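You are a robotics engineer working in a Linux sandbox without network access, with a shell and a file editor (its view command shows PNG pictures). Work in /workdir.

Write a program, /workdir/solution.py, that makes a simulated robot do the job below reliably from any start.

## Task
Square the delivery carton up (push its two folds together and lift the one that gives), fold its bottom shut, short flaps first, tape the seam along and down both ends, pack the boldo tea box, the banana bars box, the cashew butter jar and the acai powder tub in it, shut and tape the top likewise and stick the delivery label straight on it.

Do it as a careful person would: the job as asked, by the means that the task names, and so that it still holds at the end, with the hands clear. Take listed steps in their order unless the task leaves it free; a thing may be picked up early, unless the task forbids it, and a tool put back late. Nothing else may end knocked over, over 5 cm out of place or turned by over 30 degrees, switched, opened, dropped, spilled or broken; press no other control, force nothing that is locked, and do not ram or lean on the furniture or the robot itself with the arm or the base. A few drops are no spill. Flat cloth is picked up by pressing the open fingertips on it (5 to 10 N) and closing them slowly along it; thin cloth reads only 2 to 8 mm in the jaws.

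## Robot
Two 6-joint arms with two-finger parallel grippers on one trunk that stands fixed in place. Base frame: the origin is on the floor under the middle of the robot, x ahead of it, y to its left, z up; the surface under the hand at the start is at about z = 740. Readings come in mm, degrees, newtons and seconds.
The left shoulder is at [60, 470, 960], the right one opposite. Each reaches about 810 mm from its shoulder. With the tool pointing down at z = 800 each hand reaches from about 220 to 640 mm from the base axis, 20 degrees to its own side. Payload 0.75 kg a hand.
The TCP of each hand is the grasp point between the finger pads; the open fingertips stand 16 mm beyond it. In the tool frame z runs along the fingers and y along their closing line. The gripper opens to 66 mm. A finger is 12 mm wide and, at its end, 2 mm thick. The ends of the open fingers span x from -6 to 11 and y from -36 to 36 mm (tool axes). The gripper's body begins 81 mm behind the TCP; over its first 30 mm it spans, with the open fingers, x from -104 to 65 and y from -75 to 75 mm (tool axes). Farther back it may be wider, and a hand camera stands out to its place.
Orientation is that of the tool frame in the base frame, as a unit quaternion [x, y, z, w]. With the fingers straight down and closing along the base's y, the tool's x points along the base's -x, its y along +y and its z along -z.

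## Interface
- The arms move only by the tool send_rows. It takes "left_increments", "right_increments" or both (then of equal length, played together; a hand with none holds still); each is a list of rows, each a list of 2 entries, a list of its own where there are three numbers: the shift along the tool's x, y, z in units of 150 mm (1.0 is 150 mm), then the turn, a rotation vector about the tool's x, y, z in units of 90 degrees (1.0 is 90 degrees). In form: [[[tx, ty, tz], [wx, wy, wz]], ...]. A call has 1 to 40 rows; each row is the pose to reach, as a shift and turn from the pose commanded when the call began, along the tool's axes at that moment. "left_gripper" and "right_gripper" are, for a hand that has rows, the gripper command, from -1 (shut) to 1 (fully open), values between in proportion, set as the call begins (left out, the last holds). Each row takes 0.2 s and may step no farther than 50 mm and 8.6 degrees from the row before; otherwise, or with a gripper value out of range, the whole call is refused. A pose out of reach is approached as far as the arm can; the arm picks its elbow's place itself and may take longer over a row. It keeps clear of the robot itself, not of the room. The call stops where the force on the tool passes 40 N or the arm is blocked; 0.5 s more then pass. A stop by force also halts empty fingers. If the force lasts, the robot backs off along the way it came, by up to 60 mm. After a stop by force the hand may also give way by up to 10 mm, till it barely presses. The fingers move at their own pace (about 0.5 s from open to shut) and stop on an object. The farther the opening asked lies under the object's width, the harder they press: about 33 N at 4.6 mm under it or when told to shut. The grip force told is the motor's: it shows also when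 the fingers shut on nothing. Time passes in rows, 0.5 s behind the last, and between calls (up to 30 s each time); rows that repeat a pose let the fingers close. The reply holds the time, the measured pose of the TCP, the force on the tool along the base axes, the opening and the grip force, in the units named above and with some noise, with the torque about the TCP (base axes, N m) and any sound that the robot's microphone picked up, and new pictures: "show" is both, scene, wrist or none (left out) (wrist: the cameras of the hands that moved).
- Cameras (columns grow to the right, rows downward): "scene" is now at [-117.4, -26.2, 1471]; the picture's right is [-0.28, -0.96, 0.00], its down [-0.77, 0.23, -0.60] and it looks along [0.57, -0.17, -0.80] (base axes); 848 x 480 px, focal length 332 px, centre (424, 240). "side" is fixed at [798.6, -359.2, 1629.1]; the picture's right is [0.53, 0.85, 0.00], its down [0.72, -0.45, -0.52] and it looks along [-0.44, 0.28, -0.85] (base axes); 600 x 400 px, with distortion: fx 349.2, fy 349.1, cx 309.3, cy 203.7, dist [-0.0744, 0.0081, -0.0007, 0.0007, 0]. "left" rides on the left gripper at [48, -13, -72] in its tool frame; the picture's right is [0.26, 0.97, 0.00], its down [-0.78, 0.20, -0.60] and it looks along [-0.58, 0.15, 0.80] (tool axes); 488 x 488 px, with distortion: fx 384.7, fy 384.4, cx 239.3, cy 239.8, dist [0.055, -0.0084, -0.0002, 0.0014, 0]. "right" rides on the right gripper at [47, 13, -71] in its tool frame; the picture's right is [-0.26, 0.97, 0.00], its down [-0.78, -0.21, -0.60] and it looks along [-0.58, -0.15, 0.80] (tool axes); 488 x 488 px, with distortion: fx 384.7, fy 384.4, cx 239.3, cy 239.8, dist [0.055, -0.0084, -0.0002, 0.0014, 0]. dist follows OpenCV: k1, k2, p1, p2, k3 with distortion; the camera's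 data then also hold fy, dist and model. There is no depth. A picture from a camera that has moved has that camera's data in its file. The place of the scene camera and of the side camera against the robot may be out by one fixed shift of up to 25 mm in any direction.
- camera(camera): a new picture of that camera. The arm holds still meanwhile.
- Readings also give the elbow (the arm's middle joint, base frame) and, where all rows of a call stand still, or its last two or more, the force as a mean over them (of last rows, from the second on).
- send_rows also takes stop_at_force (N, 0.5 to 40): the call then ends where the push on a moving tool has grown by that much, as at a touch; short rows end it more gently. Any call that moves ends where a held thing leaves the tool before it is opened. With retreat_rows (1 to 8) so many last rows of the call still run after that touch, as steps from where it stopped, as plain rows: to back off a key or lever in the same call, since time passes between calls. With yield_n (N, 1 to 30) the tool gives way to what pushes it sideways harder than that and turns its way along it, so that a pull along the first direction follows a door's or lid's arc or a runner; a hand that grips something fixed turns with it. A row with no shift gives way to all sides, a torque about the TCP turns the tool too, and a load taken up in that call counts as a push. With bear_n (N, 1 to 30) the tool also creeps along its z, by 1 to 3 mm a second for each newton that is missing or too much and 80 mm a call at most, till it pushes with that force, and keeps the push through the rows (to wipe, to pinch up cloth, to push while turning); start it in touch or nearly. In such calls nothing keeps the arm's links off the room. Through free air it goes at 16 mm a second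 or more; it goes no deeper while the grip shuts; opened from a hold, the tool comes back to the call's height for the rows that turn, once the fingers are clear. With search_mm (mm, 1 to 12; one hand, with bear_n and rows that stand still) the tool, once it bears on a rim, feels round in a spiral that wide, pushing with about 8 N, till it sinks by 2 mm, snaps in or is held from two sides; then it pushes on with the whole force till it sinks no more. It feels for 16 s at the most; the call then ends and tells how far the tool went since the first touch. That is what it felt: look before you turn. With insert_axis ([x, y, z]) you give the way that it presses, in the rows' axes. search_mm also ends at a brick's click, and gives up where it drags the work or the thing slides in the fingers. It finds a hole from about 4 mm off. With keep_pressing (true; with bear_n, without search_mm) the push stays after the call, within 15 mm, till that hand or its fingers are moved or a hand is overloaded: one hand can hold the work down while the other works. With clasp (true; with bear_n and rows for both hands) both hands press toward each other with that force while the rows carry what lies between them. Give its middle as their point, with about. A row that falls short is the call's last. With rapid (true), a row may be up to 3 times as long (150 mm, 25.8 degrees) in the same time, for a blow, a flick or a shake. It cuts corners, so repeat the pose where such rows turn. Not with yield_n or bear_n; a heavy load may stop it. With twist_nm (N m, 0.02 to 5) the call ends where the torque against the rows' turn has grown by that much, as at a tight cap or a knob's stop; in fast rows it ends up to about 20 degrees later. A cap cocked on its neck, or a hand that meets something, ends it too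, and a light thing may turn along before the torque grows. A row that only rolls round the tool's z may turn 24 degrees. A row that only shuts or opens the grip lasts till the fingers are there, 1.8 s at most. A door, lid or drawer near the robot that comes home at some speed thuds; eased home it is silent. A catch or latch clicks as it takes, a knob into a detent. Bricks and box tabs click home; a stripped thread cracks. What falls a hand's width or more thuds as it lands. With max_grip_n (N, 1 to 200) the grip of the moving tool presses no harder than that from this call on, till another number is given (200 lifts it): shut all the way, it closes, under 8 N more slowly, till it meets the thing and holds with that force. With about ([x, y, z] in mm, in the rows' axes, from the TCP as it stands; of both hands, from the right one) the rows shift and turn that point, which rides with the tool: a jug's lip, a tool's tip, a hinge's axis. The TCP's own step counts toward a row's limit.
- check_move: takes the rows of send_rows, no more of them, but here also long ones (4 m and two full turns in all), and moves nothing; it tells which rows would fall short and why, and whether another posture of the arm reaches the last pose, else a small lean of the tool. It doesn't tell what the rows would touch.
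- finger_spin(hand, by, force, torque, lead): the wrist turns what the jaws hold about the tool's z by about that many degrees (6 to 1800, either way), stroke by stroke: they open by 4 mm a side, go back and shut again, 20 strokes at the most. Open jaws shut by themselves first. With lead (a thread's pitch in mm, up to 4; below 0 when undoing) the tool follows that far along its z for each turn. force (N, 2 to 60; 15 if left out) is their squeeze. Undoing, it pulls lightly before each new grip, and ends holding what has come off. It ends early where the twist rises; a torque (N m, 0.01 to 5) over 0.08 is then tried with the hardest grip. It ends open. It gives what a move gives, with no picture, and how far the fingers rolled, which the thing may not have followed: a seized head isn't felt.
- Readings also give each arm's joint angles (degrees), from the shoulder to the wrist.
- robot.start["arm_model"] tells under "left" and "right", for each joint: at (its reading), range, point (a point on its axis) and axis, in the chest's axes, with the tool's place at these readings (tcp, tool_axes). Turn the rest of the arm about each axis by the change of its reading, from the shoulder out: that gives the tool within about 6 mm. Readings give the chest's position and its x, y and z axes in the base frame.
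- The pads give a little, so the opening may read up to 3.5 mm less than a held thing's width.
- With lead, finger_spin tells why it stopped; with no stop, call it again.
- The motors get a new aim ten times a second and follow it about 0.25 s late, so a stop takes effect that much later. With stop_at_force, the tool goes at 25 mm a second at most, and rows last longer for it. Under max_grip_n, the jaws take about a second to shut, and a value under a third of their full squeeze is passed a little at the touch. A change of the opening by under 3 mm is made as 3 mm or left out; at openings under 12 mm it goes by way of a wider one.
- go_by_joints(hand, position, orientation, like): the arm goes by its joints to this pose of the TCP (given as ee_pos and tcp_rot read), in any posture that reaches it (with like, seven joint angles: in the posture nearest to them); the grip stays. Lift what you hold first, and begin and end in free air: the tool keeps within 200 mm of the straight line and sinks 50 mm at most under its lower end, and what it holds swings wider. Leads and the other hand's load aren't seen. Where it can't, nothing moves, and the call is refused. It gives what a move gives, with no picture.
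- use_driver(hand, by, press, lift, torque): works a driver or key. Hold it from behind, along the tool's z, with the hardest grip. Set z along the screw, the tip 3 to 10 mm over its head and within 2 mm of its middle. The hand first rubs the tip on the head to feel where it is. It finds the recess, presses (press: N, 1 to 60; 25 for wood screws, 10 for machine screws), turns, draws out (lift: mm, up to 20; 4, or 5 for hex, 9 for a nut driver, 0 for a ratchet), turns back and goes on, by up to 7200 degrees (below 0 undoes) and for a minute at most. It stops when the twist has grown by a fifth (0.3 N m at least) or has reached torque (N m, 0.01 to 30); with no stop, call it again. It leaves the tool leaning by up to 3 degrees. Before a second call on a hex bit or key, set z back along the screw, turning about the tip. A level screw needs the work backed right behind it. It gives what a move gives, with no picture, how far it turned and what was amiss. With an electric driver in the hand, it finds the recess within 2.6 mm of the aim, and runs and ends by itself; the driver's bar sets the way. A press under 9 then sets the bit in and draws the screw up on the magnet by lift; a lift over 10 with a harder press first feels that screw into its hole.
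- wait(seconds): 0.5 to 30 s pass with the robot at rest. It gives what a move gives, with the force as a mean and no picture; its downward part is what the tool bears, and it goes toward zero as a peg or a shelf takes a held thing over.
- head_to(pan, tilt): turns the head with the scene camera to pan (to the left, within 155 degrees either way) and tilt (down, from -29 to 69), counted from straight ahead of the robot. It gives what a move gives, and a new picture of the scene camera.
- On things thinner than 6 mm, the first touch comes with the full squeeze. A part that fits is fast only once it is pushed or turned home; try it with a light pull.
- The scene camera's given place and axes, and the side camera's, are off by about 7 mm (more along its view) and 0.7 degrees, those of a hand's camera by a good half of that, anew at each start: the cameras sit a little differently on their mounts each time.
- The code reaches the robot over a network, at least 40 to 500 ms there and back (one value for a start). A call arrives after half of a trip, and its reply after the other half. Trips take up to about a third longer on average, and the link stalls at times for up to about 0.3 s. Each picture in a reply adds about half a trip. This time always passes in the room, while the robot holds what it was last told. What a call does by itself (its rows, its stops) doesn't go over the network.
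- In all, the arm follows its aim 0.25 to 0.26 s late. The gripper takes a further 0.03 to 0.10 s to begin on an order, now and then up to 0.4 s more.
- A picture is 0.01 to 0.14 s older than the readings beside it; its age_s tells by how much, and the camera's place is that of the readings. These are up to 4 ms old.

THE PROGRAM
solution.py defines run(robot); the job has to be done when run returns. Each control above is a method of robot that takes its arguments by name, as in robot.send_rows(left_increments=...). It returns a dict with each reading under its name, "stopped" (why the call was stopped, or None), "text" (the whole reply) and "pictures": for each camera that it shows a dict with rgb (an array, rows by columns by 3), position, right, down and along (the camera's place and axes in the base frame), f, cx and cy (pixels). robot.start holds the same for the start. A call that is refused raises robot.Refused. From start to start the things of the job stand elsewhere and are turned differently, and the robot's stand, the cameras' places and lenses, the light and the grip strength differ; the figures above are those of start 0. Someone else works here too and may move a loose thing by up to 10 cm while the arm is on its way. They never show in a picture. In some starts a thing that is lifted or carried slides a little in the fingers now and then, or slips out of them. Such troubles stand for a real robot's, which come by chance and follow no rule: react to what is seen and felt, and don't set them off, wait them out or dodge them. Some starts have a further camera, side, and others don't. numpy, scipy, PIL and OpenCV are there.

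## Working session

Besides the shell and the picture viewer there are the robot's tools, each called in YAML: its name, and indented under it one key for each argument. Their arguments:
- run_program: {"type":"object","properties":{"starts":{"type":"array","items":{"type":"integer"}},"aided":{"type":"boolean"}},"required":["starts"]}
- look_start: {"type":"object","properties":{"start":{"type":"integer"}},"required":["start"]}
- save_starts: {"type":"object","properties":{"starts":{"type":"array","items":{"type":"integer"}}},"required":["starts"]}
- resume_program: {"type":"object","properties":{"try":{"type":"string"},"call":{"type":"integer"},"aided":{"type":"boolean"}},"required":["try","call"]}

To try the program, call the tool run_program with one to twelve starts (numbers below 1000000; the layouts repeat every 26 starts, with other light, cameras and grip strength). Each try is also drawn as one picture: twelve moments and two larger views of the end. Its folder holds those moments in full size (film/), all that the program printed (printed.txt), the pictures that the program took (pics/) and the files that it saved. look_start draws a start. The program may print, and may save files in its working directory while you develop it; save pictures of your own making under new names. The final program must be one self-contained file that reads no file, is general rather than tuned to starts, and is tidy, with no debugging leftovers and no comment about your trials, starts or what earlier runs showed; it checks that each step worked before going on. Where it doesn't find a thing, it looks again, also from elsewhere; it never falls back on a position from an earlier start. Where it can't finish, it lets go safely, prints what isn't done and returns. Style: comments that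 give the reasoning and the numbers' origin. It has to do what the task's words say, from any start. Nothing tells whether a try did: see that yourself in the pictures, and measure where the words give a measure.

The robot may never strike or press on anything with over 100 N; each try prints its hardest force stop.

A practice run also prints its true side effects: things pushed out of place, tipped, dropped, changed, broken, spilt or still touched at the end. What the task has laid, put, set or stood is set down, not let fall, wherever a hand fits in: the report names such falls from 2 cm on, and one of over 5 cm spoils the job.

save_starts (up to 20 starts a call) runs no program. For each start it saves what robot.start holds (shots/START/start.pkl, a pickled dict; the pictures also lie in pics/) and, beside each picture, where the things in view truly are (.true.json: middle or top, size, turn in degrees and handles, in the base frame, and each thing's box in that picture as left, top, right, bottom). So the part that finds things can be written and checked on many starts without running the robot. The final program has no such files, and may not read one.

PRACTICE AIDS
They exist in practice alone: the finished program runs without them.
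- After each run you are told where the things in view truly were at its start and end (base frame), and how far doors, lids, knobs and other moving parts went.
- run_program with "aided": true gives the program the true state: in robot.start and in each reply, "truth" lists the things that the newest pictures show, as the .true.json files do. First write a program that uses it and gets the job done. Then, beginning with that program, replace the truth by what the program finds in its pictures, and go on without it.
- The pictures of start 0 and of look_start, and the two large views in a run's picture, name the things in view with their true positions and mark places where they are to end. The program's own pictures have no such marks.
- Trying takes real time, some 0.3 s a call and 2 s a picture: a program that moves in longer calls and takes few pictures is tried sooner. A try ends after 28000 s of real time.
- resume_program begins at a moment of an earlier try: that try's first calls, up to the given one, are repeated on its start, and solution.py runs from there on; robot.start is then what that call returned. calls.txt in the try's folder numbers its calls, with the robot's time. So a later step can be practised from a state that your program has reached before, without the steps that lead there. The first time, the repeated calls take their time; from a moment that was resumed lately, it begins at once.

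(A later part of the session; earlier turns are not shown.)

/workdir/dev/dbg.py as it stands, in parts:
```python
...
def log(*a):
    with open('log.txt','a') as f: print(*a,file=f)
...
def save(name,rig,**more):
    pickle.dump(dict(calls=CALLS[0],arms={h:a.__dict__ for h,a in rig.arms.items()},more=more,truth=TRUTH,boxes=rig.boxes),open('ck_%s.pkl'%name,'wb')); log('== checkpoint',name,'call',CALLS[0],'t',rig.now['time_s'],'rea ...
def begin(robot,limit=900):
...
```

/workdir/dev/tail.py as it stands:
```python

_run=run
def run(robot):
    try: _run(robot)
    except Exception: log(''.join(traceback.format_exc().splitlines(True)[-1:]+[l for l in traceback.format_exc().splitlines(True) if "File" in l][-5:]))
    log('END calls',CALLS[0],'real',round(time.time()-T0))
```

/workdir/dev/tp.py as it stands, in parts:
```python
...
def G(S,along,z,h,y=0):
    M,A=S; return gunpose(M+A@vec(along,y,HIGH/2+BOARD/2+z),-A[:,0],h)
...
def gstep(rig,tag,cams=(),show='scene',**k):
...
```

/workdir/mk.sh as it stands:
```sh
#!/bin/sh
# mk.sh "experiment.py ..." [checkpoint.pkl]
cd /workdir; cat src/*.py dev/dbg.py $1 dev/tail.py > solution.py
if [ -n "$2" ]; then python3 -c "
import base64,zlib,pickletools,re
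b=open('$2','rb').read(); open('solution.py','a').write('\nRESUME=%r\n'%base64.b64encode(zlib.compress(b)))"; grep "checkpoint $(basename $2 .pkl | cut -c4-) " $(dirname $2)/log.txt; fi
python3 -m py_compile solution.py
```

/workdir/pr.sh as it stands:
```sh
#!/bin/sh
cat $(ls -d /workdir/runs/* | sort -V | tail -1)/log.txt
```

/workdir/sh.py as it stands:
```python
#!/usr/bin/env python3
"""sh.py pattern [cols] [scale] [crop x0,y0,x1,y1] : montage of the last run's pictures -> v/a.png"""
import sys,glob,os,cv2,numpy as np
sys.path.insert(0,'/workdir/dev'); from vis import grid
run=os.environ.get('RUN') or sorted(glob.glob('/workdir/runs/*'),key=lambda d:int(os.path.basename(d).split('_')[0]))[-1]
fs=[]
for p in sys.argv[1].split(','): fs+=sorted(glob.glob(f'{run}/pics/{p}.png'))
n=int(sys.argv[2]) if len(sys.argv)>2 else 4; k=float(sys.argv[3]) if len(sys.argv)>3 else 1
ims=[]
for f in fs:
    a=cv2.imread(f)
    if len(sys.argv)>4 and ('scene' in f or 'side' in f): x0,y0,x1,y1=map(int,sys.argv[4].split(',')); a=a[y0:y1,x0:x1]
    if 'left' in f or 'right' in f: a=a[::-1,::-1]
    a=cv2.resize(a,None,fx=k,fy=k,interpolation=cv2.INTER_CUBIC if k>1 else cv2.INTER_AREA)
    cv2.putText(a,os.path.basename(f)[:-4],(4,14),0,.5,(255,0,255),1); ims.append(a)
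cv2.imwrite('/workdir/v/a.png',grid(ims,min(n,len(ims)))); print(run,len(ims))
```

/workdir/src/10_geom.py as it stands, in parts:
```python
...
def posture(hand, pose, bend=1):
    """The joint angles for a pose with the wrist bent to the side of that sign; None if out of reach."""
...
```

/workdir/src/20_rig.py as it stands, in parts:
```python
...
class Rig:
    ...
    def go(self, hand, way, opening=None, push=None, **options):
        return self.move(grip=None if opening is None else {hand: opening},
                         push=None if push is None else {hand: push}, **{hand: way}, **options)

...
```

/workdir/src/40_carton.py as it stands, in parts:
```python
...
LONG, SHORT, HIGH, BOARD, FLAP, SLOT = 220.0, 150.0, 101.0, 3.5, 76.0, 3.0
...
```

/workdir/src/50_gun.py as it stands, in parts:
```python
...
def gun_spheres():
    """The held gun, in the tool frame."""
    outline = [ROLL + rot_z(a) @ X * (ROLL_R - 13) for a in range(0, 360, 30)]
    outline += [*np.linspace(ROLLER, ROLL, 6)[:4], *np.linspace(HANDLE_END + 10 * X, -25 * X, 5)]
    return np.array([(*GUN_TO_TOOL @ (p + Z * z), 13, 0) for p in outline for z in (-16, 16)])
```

resume_program:
  try: "046_start0"
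  call: 70
  aided: true

```text
start 0: the program ran to its end; ended at 188 s after 13 calls; force stops 0; side effects: ord carton back bottom is still touched; ord carton front bottom is still touched; ord gun is still touched; picture: runs/048_start0/film.png
truly, at the start (base frame, mm): boldo tea box middle [259.0, 185.0, 770.0], turned 67.0 degrees; delivery carton inside top [339.0, -188.0, 818.0], turned -92.0 degrees; banana bars box middle [415.0, 50.0, 761.0], turned -15.0 degrees; cashew butter jar middle [389.0, 217.0, 773.0], turned 52.0 degrees; acai powder tub middle [558.0, -55.0, 777.0], turned 93.0 degrees; delivery label middle [535.0, 95.0, 815.0], turned -87.0 degrees; label feeder middle [561.0, 96.0, 777.0], turned -87.0 degrees; delivery carton back wall middle [379.0, -339.0, 751.0], turned to 178.0 degrees (shut 90.0, open 0.0); delivery carton back top flap middle [467.0, -342.0, 751.0], turned to 0.0 degrees (shut 90.0, open 0.0); delivery carton back bottom flap middle [290.0, -336.0, 751.0], turned to 0.0 degrees (shut 90.0, open 0.0); delivery carton left bottom flap middle [300.0, -152.0, 748.0], turned to 0.0 degrees (shut 90.0, open 0.0); delivery carton left wall middle [385.0, -154.0, 748.0], turned to 2.0 degrees (shut 90.0, open 0.0); delivery carton front top flap middle [472.0, -193.0, 742.0], turned to 0.0 degrees (shut 90.0, open 0.0); delivery carton front bottom flap middle [295.0, -187.0, 742.0], turned to 0.0 degrees (shut 90.0, open 0.0); delivery carton left top flap middle [470.0, -157.0, 748.0], turned to 0.0 degrees (shut 90.0, open 0.0); leaflet middle [736.0, -259.0, 873.0], turned -87.0 degrees
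truly, at the end (base frame, mm): boldo tea box middle [259.0, 185.0, 770.0], turned 67.0 degrees; delivery carton inside top [452.0, -133.0, 911.0], turned 166.0 degrees; banana bars box middle [428.0, 299.0, 761.0], turned -15.0 degrees; cashew butter jar middle [389.0, 217.0, 773.0], turned 52.0 degrees; acai powder tub middle [600.0, -35.0, 777.0], turned 92.0 degrees; delivery label middle [535.0, 95.0, 815.0], turned -87.0 degrees; delivery carton right bottom flap middle [381.0, -115.0, 913.0], turned to 90.0 degrees (shut 90.0, open 0.0); delivery carton right wall middle [344.0, -106.0, 866.0], turned to 90.1 degrees (shut 90.0, open 0.0); green tape gun middle [531.0, -156.0, 1097.0], turned 168.0 degrees; delivery carton back bottom flap middle [443.0, -171.0, 917.0], turned to 90.3 degrees (shut 90.0, open 0.0); delivery carton front bottom flap middle [461.0, -96.0, 917.0], turned to 90.1 degrees (shut 90.0, open 0.0); delivery carton back wall middle [433.0, -208.0, 866.0], turned to 89.9 degrees (shut 90.0, open 0.0); delivery carton right top flap middle [344.0, -106.0, 782.0], turned to 0.0 degrees (shut 90.0, open 0.0); delivery carton left bottom flap middle [523.0, -152.0, 913.0], turned to 90.0 degrees (shut 90.0, open 0.0); delivery carton back top flap middle [433.0, -207.0, 778.0], turned to 1.0 degrees (shut 90.0, open 0.0); delivery carton left wall middle [560.0, -161.0, 866.0], turned to 90.1 degrees (shut 90.0, open 0.0)
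truly, parts that move: delivery carton back wall turns from 90 (shut) to 0 (open) degrees: 178 at the start, 89.9 to 178 on the way, 89.9 at the end; delivery carton back top flap turns from 90 (shut) to 0 (open) degrees: 0 at the start, 0 to 1 on the way, 1 at the end; delivery carton back bottom flap turns from 90 (shut) to 0 (open) degrees: 0 at the start, 0 to 90.3 on the way, 90.3 at the end; delivery carton left bottom flap turns from 90 (shut) to 0 (open) degrees: 0 at the start, 0 to 90 on the way, 90 at the end; delivery carton left wall turns from 90 (shut) to 0 (open) degrees: 2 at the start, 2 to 90.1 on the way, 90.1 at the end; delivery carton front top flap turns from 90 (shut) to 0 (open) degrees: 0 at the start, 0 to 0 on the way, 0 at the end; delivery carton front bottom flap turns from 90 (shut) to 0 (open) degrees: 0 at the start, 0 to 90.1 on the way, 90.1 at the end; delivery carton left top flap turns from 90 (shut) to 0 (open) degrees: 0 at the start, 0 to 0 on the way, 0 at the end
```

```bash
cd /workdir; ./pr.sh | cut -c1-230; ./sh.py '*scene' 7 1.7 350,90,470,240
```

```text
f4 #71 aim [122,0,-52] hand [124,2,-52] true [126,0,-49] tw 0 dr 0 F [20,9,-8] Mz -0.37 o 21.7 | C [452,-134,919] [0,0,-14] Lmiss [8,7,-4] flaps [89,90]
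f7 #72 aim [121,0,-52] hand [124,1,-52] true [126,-3,-49] tw -0 dr -0 F [16,7,-9] Mz -0.39 o 21.7 | C [452,-134,919] [0,0,-14] Lmiss [12,12,-4] flaps [89,90]
f10 #73 aim [119,0,-52] hand [123,3,-53] true [125,-1,-51] tw 0 dr -0 F [21,8,-7] Mz -0.56 o 21.7 | C [452,-134,919] [0,0,-14] Lmiss [18,16,-4] flaps [89,90]
z-40 #74 aim [121,0,-40] hand [122,6,-36] true [126,3,-33] tw 0 dr -0 F [6,2,-12] Mz -0.46 o 21.7 | C [452,-134,919] [0,0,-14] Lmiss [18,16,-4] flaps [89,90]
z-20 #75 aim [121,0,-20] hand [123,6,-16] true [126,3,-14] tw 0 dr -0 F [6,2,-11] Mz -0.49 o 21.7 | C [452,-134,919] [0,0,-14] Lmiss [18,16,-4] flaps [89,90]
  ! 76 send_rows ['heard: rip'] None
z0 #76 aim [121,0,0] hand [112,10,8] true [116,7,11] tw 1 dr -0 F [5,1,-10] Mz -0.15 o 21.7 | C [452,-134,919] [0,0,-14] Lmiss [18,16,-4] flaps [89,90]
edge #77 aim [121,0,16] hand [117,1,21] true [121,-1,23] tw 0 dr -0 F [4,2,-11] Mz 0.10 o 21.7 | C [452,-134,919] [0,0,-14] Lmiss [-2,-1,-4] flaps [89,90]
on #78 aim [100,0,10] hand [99,-2,11] true [102,-6,14] tw 1 dr -0 F [18,8,-3] Mz 0.06 o 21.7 | C [452,-134,919] [0,0,-14] Lmiss [-2,-1,-4] flaps [90,90]
top5 #79 aim [80,0,10] hand [73,2,11] true [78,0,13] tw 1 dr 0 F [16,7,-3] Mz 0.19 o 21.7 | C [452,-134,919] [0,0,-14] Lmiss [-2,-1,-4] flaps [90,90]
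  ! 80 send_rows ['heard: rip'] None
top10 #80 aim [50,0,10] hand [40,1,11] true [45,-2,13] tw 1 dr 0 F [14,6,0] Mz 0.31 o 21.7 | C [452,-134,919] [0,0,-14] Lmiss [-2,-1,-4] flaps [90,90]
  ! 81 send_rows ['heard: rip'] None
top15 #81 aim [10,0,10] hand [-4,1,10] true [-2,-1,13] tw -0 dr 0 F [12,5,2] Mz 0.46 o 21.7 | C [452,-134,919] [0,0,-14] Lmiss [-2,-1,-4] flaps [90,90]
== checkpoint half call 81 t 186.3 real 61
lift #83 aim [10,0,50] hand [6,0,47] true [6,-4,50] tw -1 dr -0 F [3,1,-10] Mz 0.09 o 21.7 | C [452,-134,919] [0,0,-14] Lmiss [-2,-1,-4] flaps [90,90]
END calls 83 real 69
/workdir/runs/048_start0 12
```

View /workdir/v/a.png

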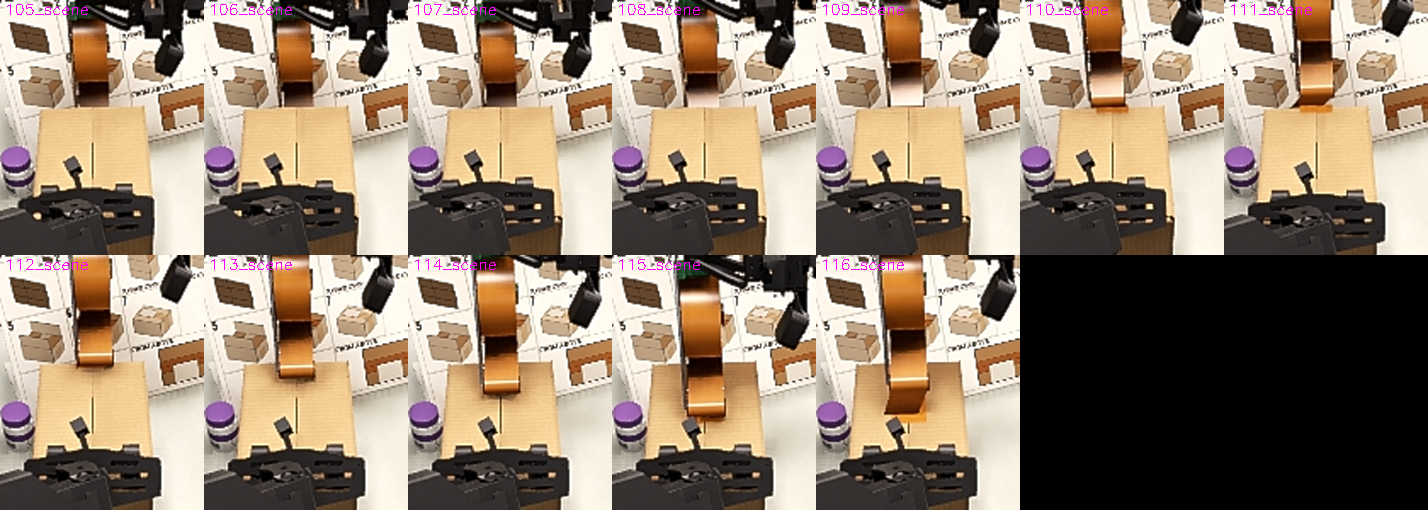

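```bash
cd /workdir
./sh.py '*side' 1 4 230,150,390,330
```

```text
/workdir/runs/048_start0 1
```

View /workdir/v/a.png

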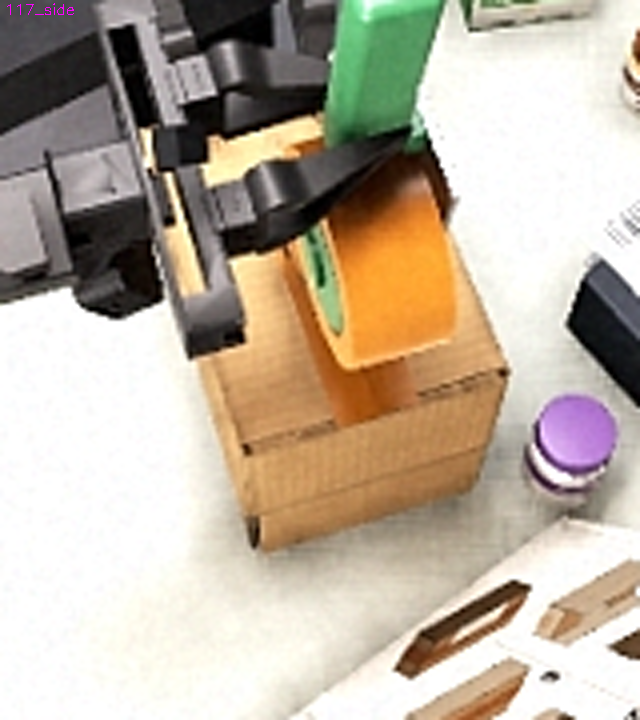

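```bash
cd /workdir; cat > dev/e26.py <<'E'
def run(robot):
    rig,m=begin(robot,1800); S=m['S']; rig.held['right']=gun_spheres(); E=LONG/2+BOARD+13; e=S[1][:,0]; L=rig.arms['left'].aim
    for h in range(90,140,5): log(h,[None if (q:=posture('right',G(S,E,z,h))) is None else q.round() for z in(-50,-20)])
    for h in range(70,10,-10): log(h,[None if (q:=posture('right',G(S,-E,z,h))) is None else q.round() for z in(-50,-20)],G(S,-E,-50,h)[0])
E
./mk.sh "dev/fl.py dev/tp.py dev/e26.py" runs/046_start0/ck_gun.pkl; ./dry.py
```

```text
== checkpoint gun call 70 t 171.4 real 114
90 [array([ 12.,  37.,  75., 100.,  66.,  66.]), array([12., 35., 73., 98., 65., 71.])]
95 [array([11., 40., 70., 99., 66., 73.]), array([11., 38., 68., 97., 65., 78.])]
100 [array([10., 43., 65., 98., 66., 80.]), array([10., 41., 62., 96., 66., 85.])]
105 [array([10., 47., 59., 97., 67., 88.]), array([10., 45., 57., 95., 66., 92.])]
110 [array([ 9., 51., 53., 96., 67., 95.]), array([  9.,  49.,  50.,  94.,  67., 100.])]
115 [array([  8.,  55.,  46.,  95.,  68., 103.]), array([  8.,  53.,  44.,  93.,  67., 107.])]
120 [array([  8.,  60.,  38.,  93.,  68., 111.]), array([  8.,  59.,  35.,  92.,  68., 116.])]
125 [None, None]
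130 [None, None]
135 [None, None]
70 [array([ 44.,  -3., 137., 139.,  52.,   8.]), array([ 44.,  -7., 134., 135.,  47.,  14.])] [ 296.7  -93.5 1053.8]
60 [array([ 51.,  -4., 140., 148.,  51.,  -8.]), array([ 51.,  -9., 138., 144.,  45.,  -3.])] [ 266.1  -85.6 1045.1]
50 [array([ 57.,  -3., 143., 157.,  53., -26.]), array([ 57.,  -8., 141., 154.,  46., -21.])] [ 237.4  -78.2 1031.1]
40 [array([ 64.,  -0., 146., 166.,  57., -42.]), array([ 64.,  -6., 144., 164.,  49., -39.])] [ 211.5  -71.5 1012.1]
30 [None, None] [189.2 -65.8 988.8]
20 [None, None] [171.1 -61.1 961.8]
END calls 70 real 0
```

```bash
cd /workdir; cat > dev/e26.py <<'E'
def run(robot):
    rig,m=begin(robot,1800); S=m['S']; rig.held['right']=gun_spheres(); E=LONG/2+BOARD+13; e=S[1][:,0]; L=rig.arms['left'].aim
    rig.go('left',L,push=-26*Z)
    for k,(h,f) in enumerate(((95,16),(95,22),(105,10),(115,10),(115,16),(115,22))):
        gstep(rig,'h%d f%d'%(h,f),right=[G(S,E-6,-56+k*4,h,-3),G(S,E-6,-52+k*4,h,-3)],pace=8,push=dict(right=-f*e))
        if 'rip' in rig.now['text'].replace('grip',''): break
    for z in(-20,-5): gstep(rig,'z%d'%z,right=G(S,E-6,z,h,-3),pace=5,push=dict(right=-f*e+2*Z))
    gstep(rig,'on',right=[G(S,E-4,10,h),G(S,108,14,105),G(S,100,10,100)],pace=5,push=dict(right=-3*Z))
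    gstep(rig,'top',('side',),right=G(S,0,10,100),pace=12,push=dict(right=-10*Z))
    save('half',rig,S=S)
E
./mk.sh "dev/fl.py dev/tp.py dev/e26.py" runs/046_start0/ck_gun.pkl; ./dry.py
```

```text
== checkpoint gun call 70 t 171.4 real 114
== checkpoint half call 81 t 20.6 real 0
END calls 81 real 0
```

resume_program:
  try: "046_start0"
  call: 70
  aided: true

```text
start 0: the program ran to its end; ended at 183 s after 7 calls; force stops 0; side effects: ord carton back bottom is still touched; ord gun is still touched; picture: runs/049_start0/film.png
truly, at the start (base frame, mm): boldo tea box middle [259.0, 185.0, 770.0], turned 67.0 degrees; delivery carton inside top [339.0, -188.0, 818.0], turned -92.0 degrees; banana bars box middle [415.0, 50.0, 761.0], turned -15.0 degrees; cashew butter jar middle [389.0, 217.0, 773.0], turned 52.0 degrees; acai powder tub middle [558.0, -55.0, 777.0], turned 93.0 degrees; delivery label middle [535.0, 95.0, 815.0], turned -87.0 degrees; label feeder middle [561.0, 96.0, 777.0], turned -87.0 degrees; delivery carton back wall middle [379.0, -339.0, 751.0], turned to 178.0 degrees (shut 90.0, open 0.0); delivery carton back top flap middle [467.0, -342.0, 751.0], turned to 0.0 degrees (shut 90.0, open 0.0); delivery carton back bottom flap middle [290.0, -336.0, 751.0], turned to 0.0 degrees (shut 90.0, open 0.0); delivery carton left bottom flap middle [300.0, -152.0, 748.0], turned to 0.0 degrees (shut 90.0, open 0.0); delivery carton left wall middle [385.0, -154.0, 748.0], turned to 2.0 degrees (shut 90.0, open 0.0); delivery carton front top flap middle [472.0, -193.0, 742.0], turned to 0.0 degrees (shut 90.0, open 0.0); delivery carton front bottom flap middle [295.0, -187.0, 742.0], turned to 0.0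 degrees (shut 90.0, open 0.0); delivery carton left top flap middle [470.0, -157.0, 748.0], turned to 0.0 degrees (shut 90.0, open 0.0); leaflet middle [736.0, -259.0, 873.0], turned -87.0 degrees
truly, at the end (base frame, mm): boldo tea box middle [259.0, 185.0, 770.0], turned 67.0 degrees; delivery carton inside top [451.0, -132.0, 911.0], turned 166.0 degrees; banana bars box middle [428.0, 299.0, 761.0], turned -15.0 degrees; cashew butter jar middle [389.0, 217.0, 773.0], turned 52.0 degrees; acai powder tub middle [600.0, -35.0, 777.0], turned 92.0 degrees; delivery label middle [535.0, 95.0, 815.0], turned -87.0 degrees; delivery carton right bottom flap middle [380.0, -114.0, 913.0], turned to 90.0 degrees (shut 90.0, open 0.0); delivery carton right wall middle [343.0, -106.0, 866.0], turned to 90.1 degrees (shut 90.0, open 0.0); green tape gun middle [524.0, -157.0, 1059.0], turned 167.0 degrees; delivery carton back bottom flap middle [443.0, -170.0, 917.0], turned to 90.3 degrees (shut 90.0, open 0.0); delivery carton front bottom flap middle [461.0, -95.0, 917.0], turned to 90.3 degrees (shut 90.0, open 0.0); delivery carton back wall middle [434.0, -207.0, 866.0], turned to 89.9 degrees (shut 90.0, open 0.0); delivery carton right top flap middle [343.0, -105.0, 782.0], turned to 0.0 degrees (shut 90.0, open 0.0); delivery carton left bottom flap middle [523.0, -150.0, 913.0], turned to 90.0 degrees (shut 90.0, open 0.0); delivery carton back top flap middle [434.0, -206.0, 778.0], turned to 0.8 degrees (shut 90.0, open 0.0); delivery carton left wall middle [560.0, -159.0, 866.0], turned to 90.1 degrees (shut 90.0, open 0.0)
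truly, parts that move: delivery carton back wall turns from 90 (shut) to 0 (open) degrees: 178 at the start, 89.9 to 178 on the way, 89.9 at the end; delivery carton back top flap turns from 90 (shut) to 0 (open) degrees: 0 at the start, 0 to 1 on the way, 0.8 at the end; delivery carton back bottom flap turns from 90 (shut) to 0 (open) degrees: 0 at the start, 0 to 90.3 on the way, 90.3 at the end; delivery carton left bottom flap turns from 90 (shut) to 0 (open) degrees: 0 at the start, 0 to 90 on the way, 90 at the end; delivery carton left wall turns from 90 (shut) to 0 (open) degrees: 2 at the start, 2 to 90.1 on the way, 90.1 at the end; delivery carton front top flap turns from 90 (shut) to 0 (open) degrees: 0 at the start, 0 to 0 on the way, 0 at the end; delivery carton front bottom flap turns from 90 (shut) to 0 (open) degrees: 0 at the start, 0 to 90.3 on the way, 90.3 at the end; delivery carton left top flap turns from 90 (shut) to 0 (open) degrees: 0 at the start, 0 to 0 on the way, 0 at the end
```

```bash
cd /workdir; ./pr.sh | cut -c1-230; ./sh.py '*side' 1 2.5 230,150,390,330
```

```text
  ! 72 send_rows ['heard: rip'] None
h95 f16 #72 aim [122,-5,-54] hand [118,8,-54] true [126,4,-53] tw 2 dr -0 F [18,8,-10] Mz -0.67 o 21.8 | C [450,-132,920] [0,-1,-14] Lmiss [0,0,-3] flaps [89,90]
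z-20 #73 aim [124,-5,-24] hand [118,6,-24] true [127,4,-23] tw 2 dr 0 F [8,1,-11] Mz -0.62 o 21.8 | C [448,-132,921] [0,-1,-14] Lmiss [0,0,-3] flaps [90,90]
z-5 #74 aim [126,-5,-12] hand [117,7,-10] true [127,4,-9] tw 2 dr -0 F [7,2,-11] Mz -0.56 o 21.8 | C [447,-132,922] [0,-2,-14] Lmiss [0,0,-3] flaps [90,90]
on #75 aim [100,-2,10] hand [110,-7,9] true [115,-9,11] tw 1 dr 0 F [19,7,-4] Mz -0.22 o 21.7 | C [452,-132,919] [0,0,-14] Lmiss [0,0,-4] flaps [89,90]
  ! 76 send_rows ['heard: snap, rip, rip'] None
top #77 aim [0,-1,10] hand [-4,-2,11] true [-2,-6,13] tw -0 dr -0 F [12,5,0] Mz 0.32 o 21.7 | C [452,-132,919] [0,0,-14] Lmiss [0,0,-4] flaps [90,90]
== checkpoint half call 77 t 183.1 real 38
END calls 77 real 38
/workdir/runs/049_start0 1
```

View /workdir/v/a.png

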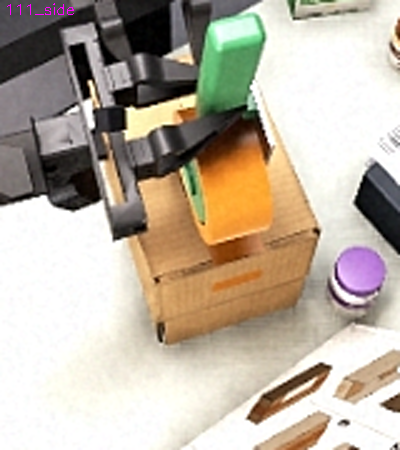

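```bash
cd /workdir && ls && ls src dev && wc -l src/* dev/*
```

```text
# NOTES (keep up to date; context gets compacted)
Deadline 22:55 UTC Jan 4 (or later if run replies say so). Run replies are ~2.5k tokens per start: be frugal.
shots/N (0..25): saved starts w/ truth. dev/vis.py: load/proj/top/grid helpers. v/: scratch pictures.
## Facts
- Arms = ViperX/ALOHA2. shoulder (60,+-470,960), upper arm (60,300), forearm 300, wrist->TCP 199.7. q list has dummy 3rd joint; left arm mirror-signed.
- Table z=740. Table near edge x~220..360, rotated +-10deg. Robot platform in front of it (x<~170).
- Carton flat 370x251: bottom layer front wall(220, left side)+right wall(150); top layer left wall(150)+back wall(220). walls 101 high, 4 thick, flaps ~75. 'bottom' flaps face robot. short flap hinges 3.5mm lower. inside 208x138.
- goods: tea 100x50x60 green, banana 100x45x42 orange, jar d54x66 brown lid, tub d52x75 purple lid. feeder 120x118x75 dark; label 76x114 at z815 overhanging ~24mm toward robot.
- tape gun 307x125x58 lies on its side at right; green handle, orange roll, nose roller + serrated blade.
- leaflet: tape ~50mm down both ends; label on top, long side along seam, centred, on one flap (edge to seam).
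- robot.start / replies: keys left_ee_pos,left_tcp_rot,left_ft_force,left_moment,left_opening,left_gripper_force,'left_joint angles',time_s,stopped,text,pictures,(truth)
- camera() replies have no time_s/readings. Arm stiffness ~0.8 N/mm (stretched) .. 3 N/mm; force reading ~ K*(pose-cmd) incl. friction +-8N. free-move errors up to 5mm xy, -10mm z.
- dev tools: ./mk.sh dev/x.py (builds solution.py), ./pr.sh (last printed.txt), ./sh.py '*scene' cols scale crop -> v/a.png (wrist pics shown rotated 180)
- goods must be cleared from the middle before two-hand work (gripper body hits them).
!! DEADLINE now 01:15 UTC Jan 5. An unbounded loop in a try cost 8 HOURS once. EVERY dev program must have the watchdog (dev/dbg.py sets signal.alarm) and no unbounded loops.
__pycache__
data
dev
dry.py
mk.sh
pics
pr.sh
runs
sh.py
shots
solution.py
src
start0
v
dev:
ba.py
base.py
clasp.py
dbg.py
e1.py
e10.py
e11.py
e12.py
e13.py
e14.py
e15.py
e16.py
e17.py
e18.py
e19.py
e2.py
e20.py
e21.py
e22.py
e23.py
e24.py
e25.py
e26.py
e3.py
e4.py
e5.py
e6.py
e7.py
e8.py
e9.py
ed.py
f2.py
fit.py
fit2.py
fit3.py
fl.py
gunplan.py
hand.py
kin.py
lay.py
lib0.py
sfm.py
sq.py
tail.py
tp.py
vis.py

src:
10_geom.py
20_rig.py
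25_room.py
40_carton.py
50_gun.py
   168 src/10_geom.py
   203 src/20_rig.py
   169 src/25_room.py
    25 src/40_carton.py
    25 src/50_gun.py
    34 dev/ba.py
    40 dev/base.py
    14 dev/clasp.py
   100 dev/dbg.py
    12 dev/e1.py
    23 dev/e10.py
     9 dev/e11.py
    32 dev/e12.py
    32 dev/e13.py
    52 dev/e14.py
    38 dev/e15.py
    35 dev/e16.py
    23 dev/e17.py
    26 dev/e18.py
    53 dev/e19.py
    18 dev/e2.py
    58 dev/e20.py
    13 dev/e21.py
    11 dev/e22.py
    23 dev/e23.py
    22 dev/e24.py
     3 dev/e25.py
    10 dev/e26.py
    29 dev/e3.py
    22 dev/e4.py
    23 dev/e5.py
    28 dev/e6.py
    27 dev/e7.py
    22 dev/e8.py
     8 dev/e9.py
     9 dev/ed.py
    70 dev/f2.py
    30 dev/fit.py
    17 dev/fit2.py
    14 dev/fit3.py
    65 dev/fl.py
    20 dev/gunplan.py
    14 dev/hand.py
    36 dev/kin.py
    18 dev/lay.py
    76 dev/lib0.py
    30 dev/sfm.py
    21 dev/sq.py
     6 dev/tail.py
    28 dev/tp.py
    20 dev/vis.py
  1904 total
```

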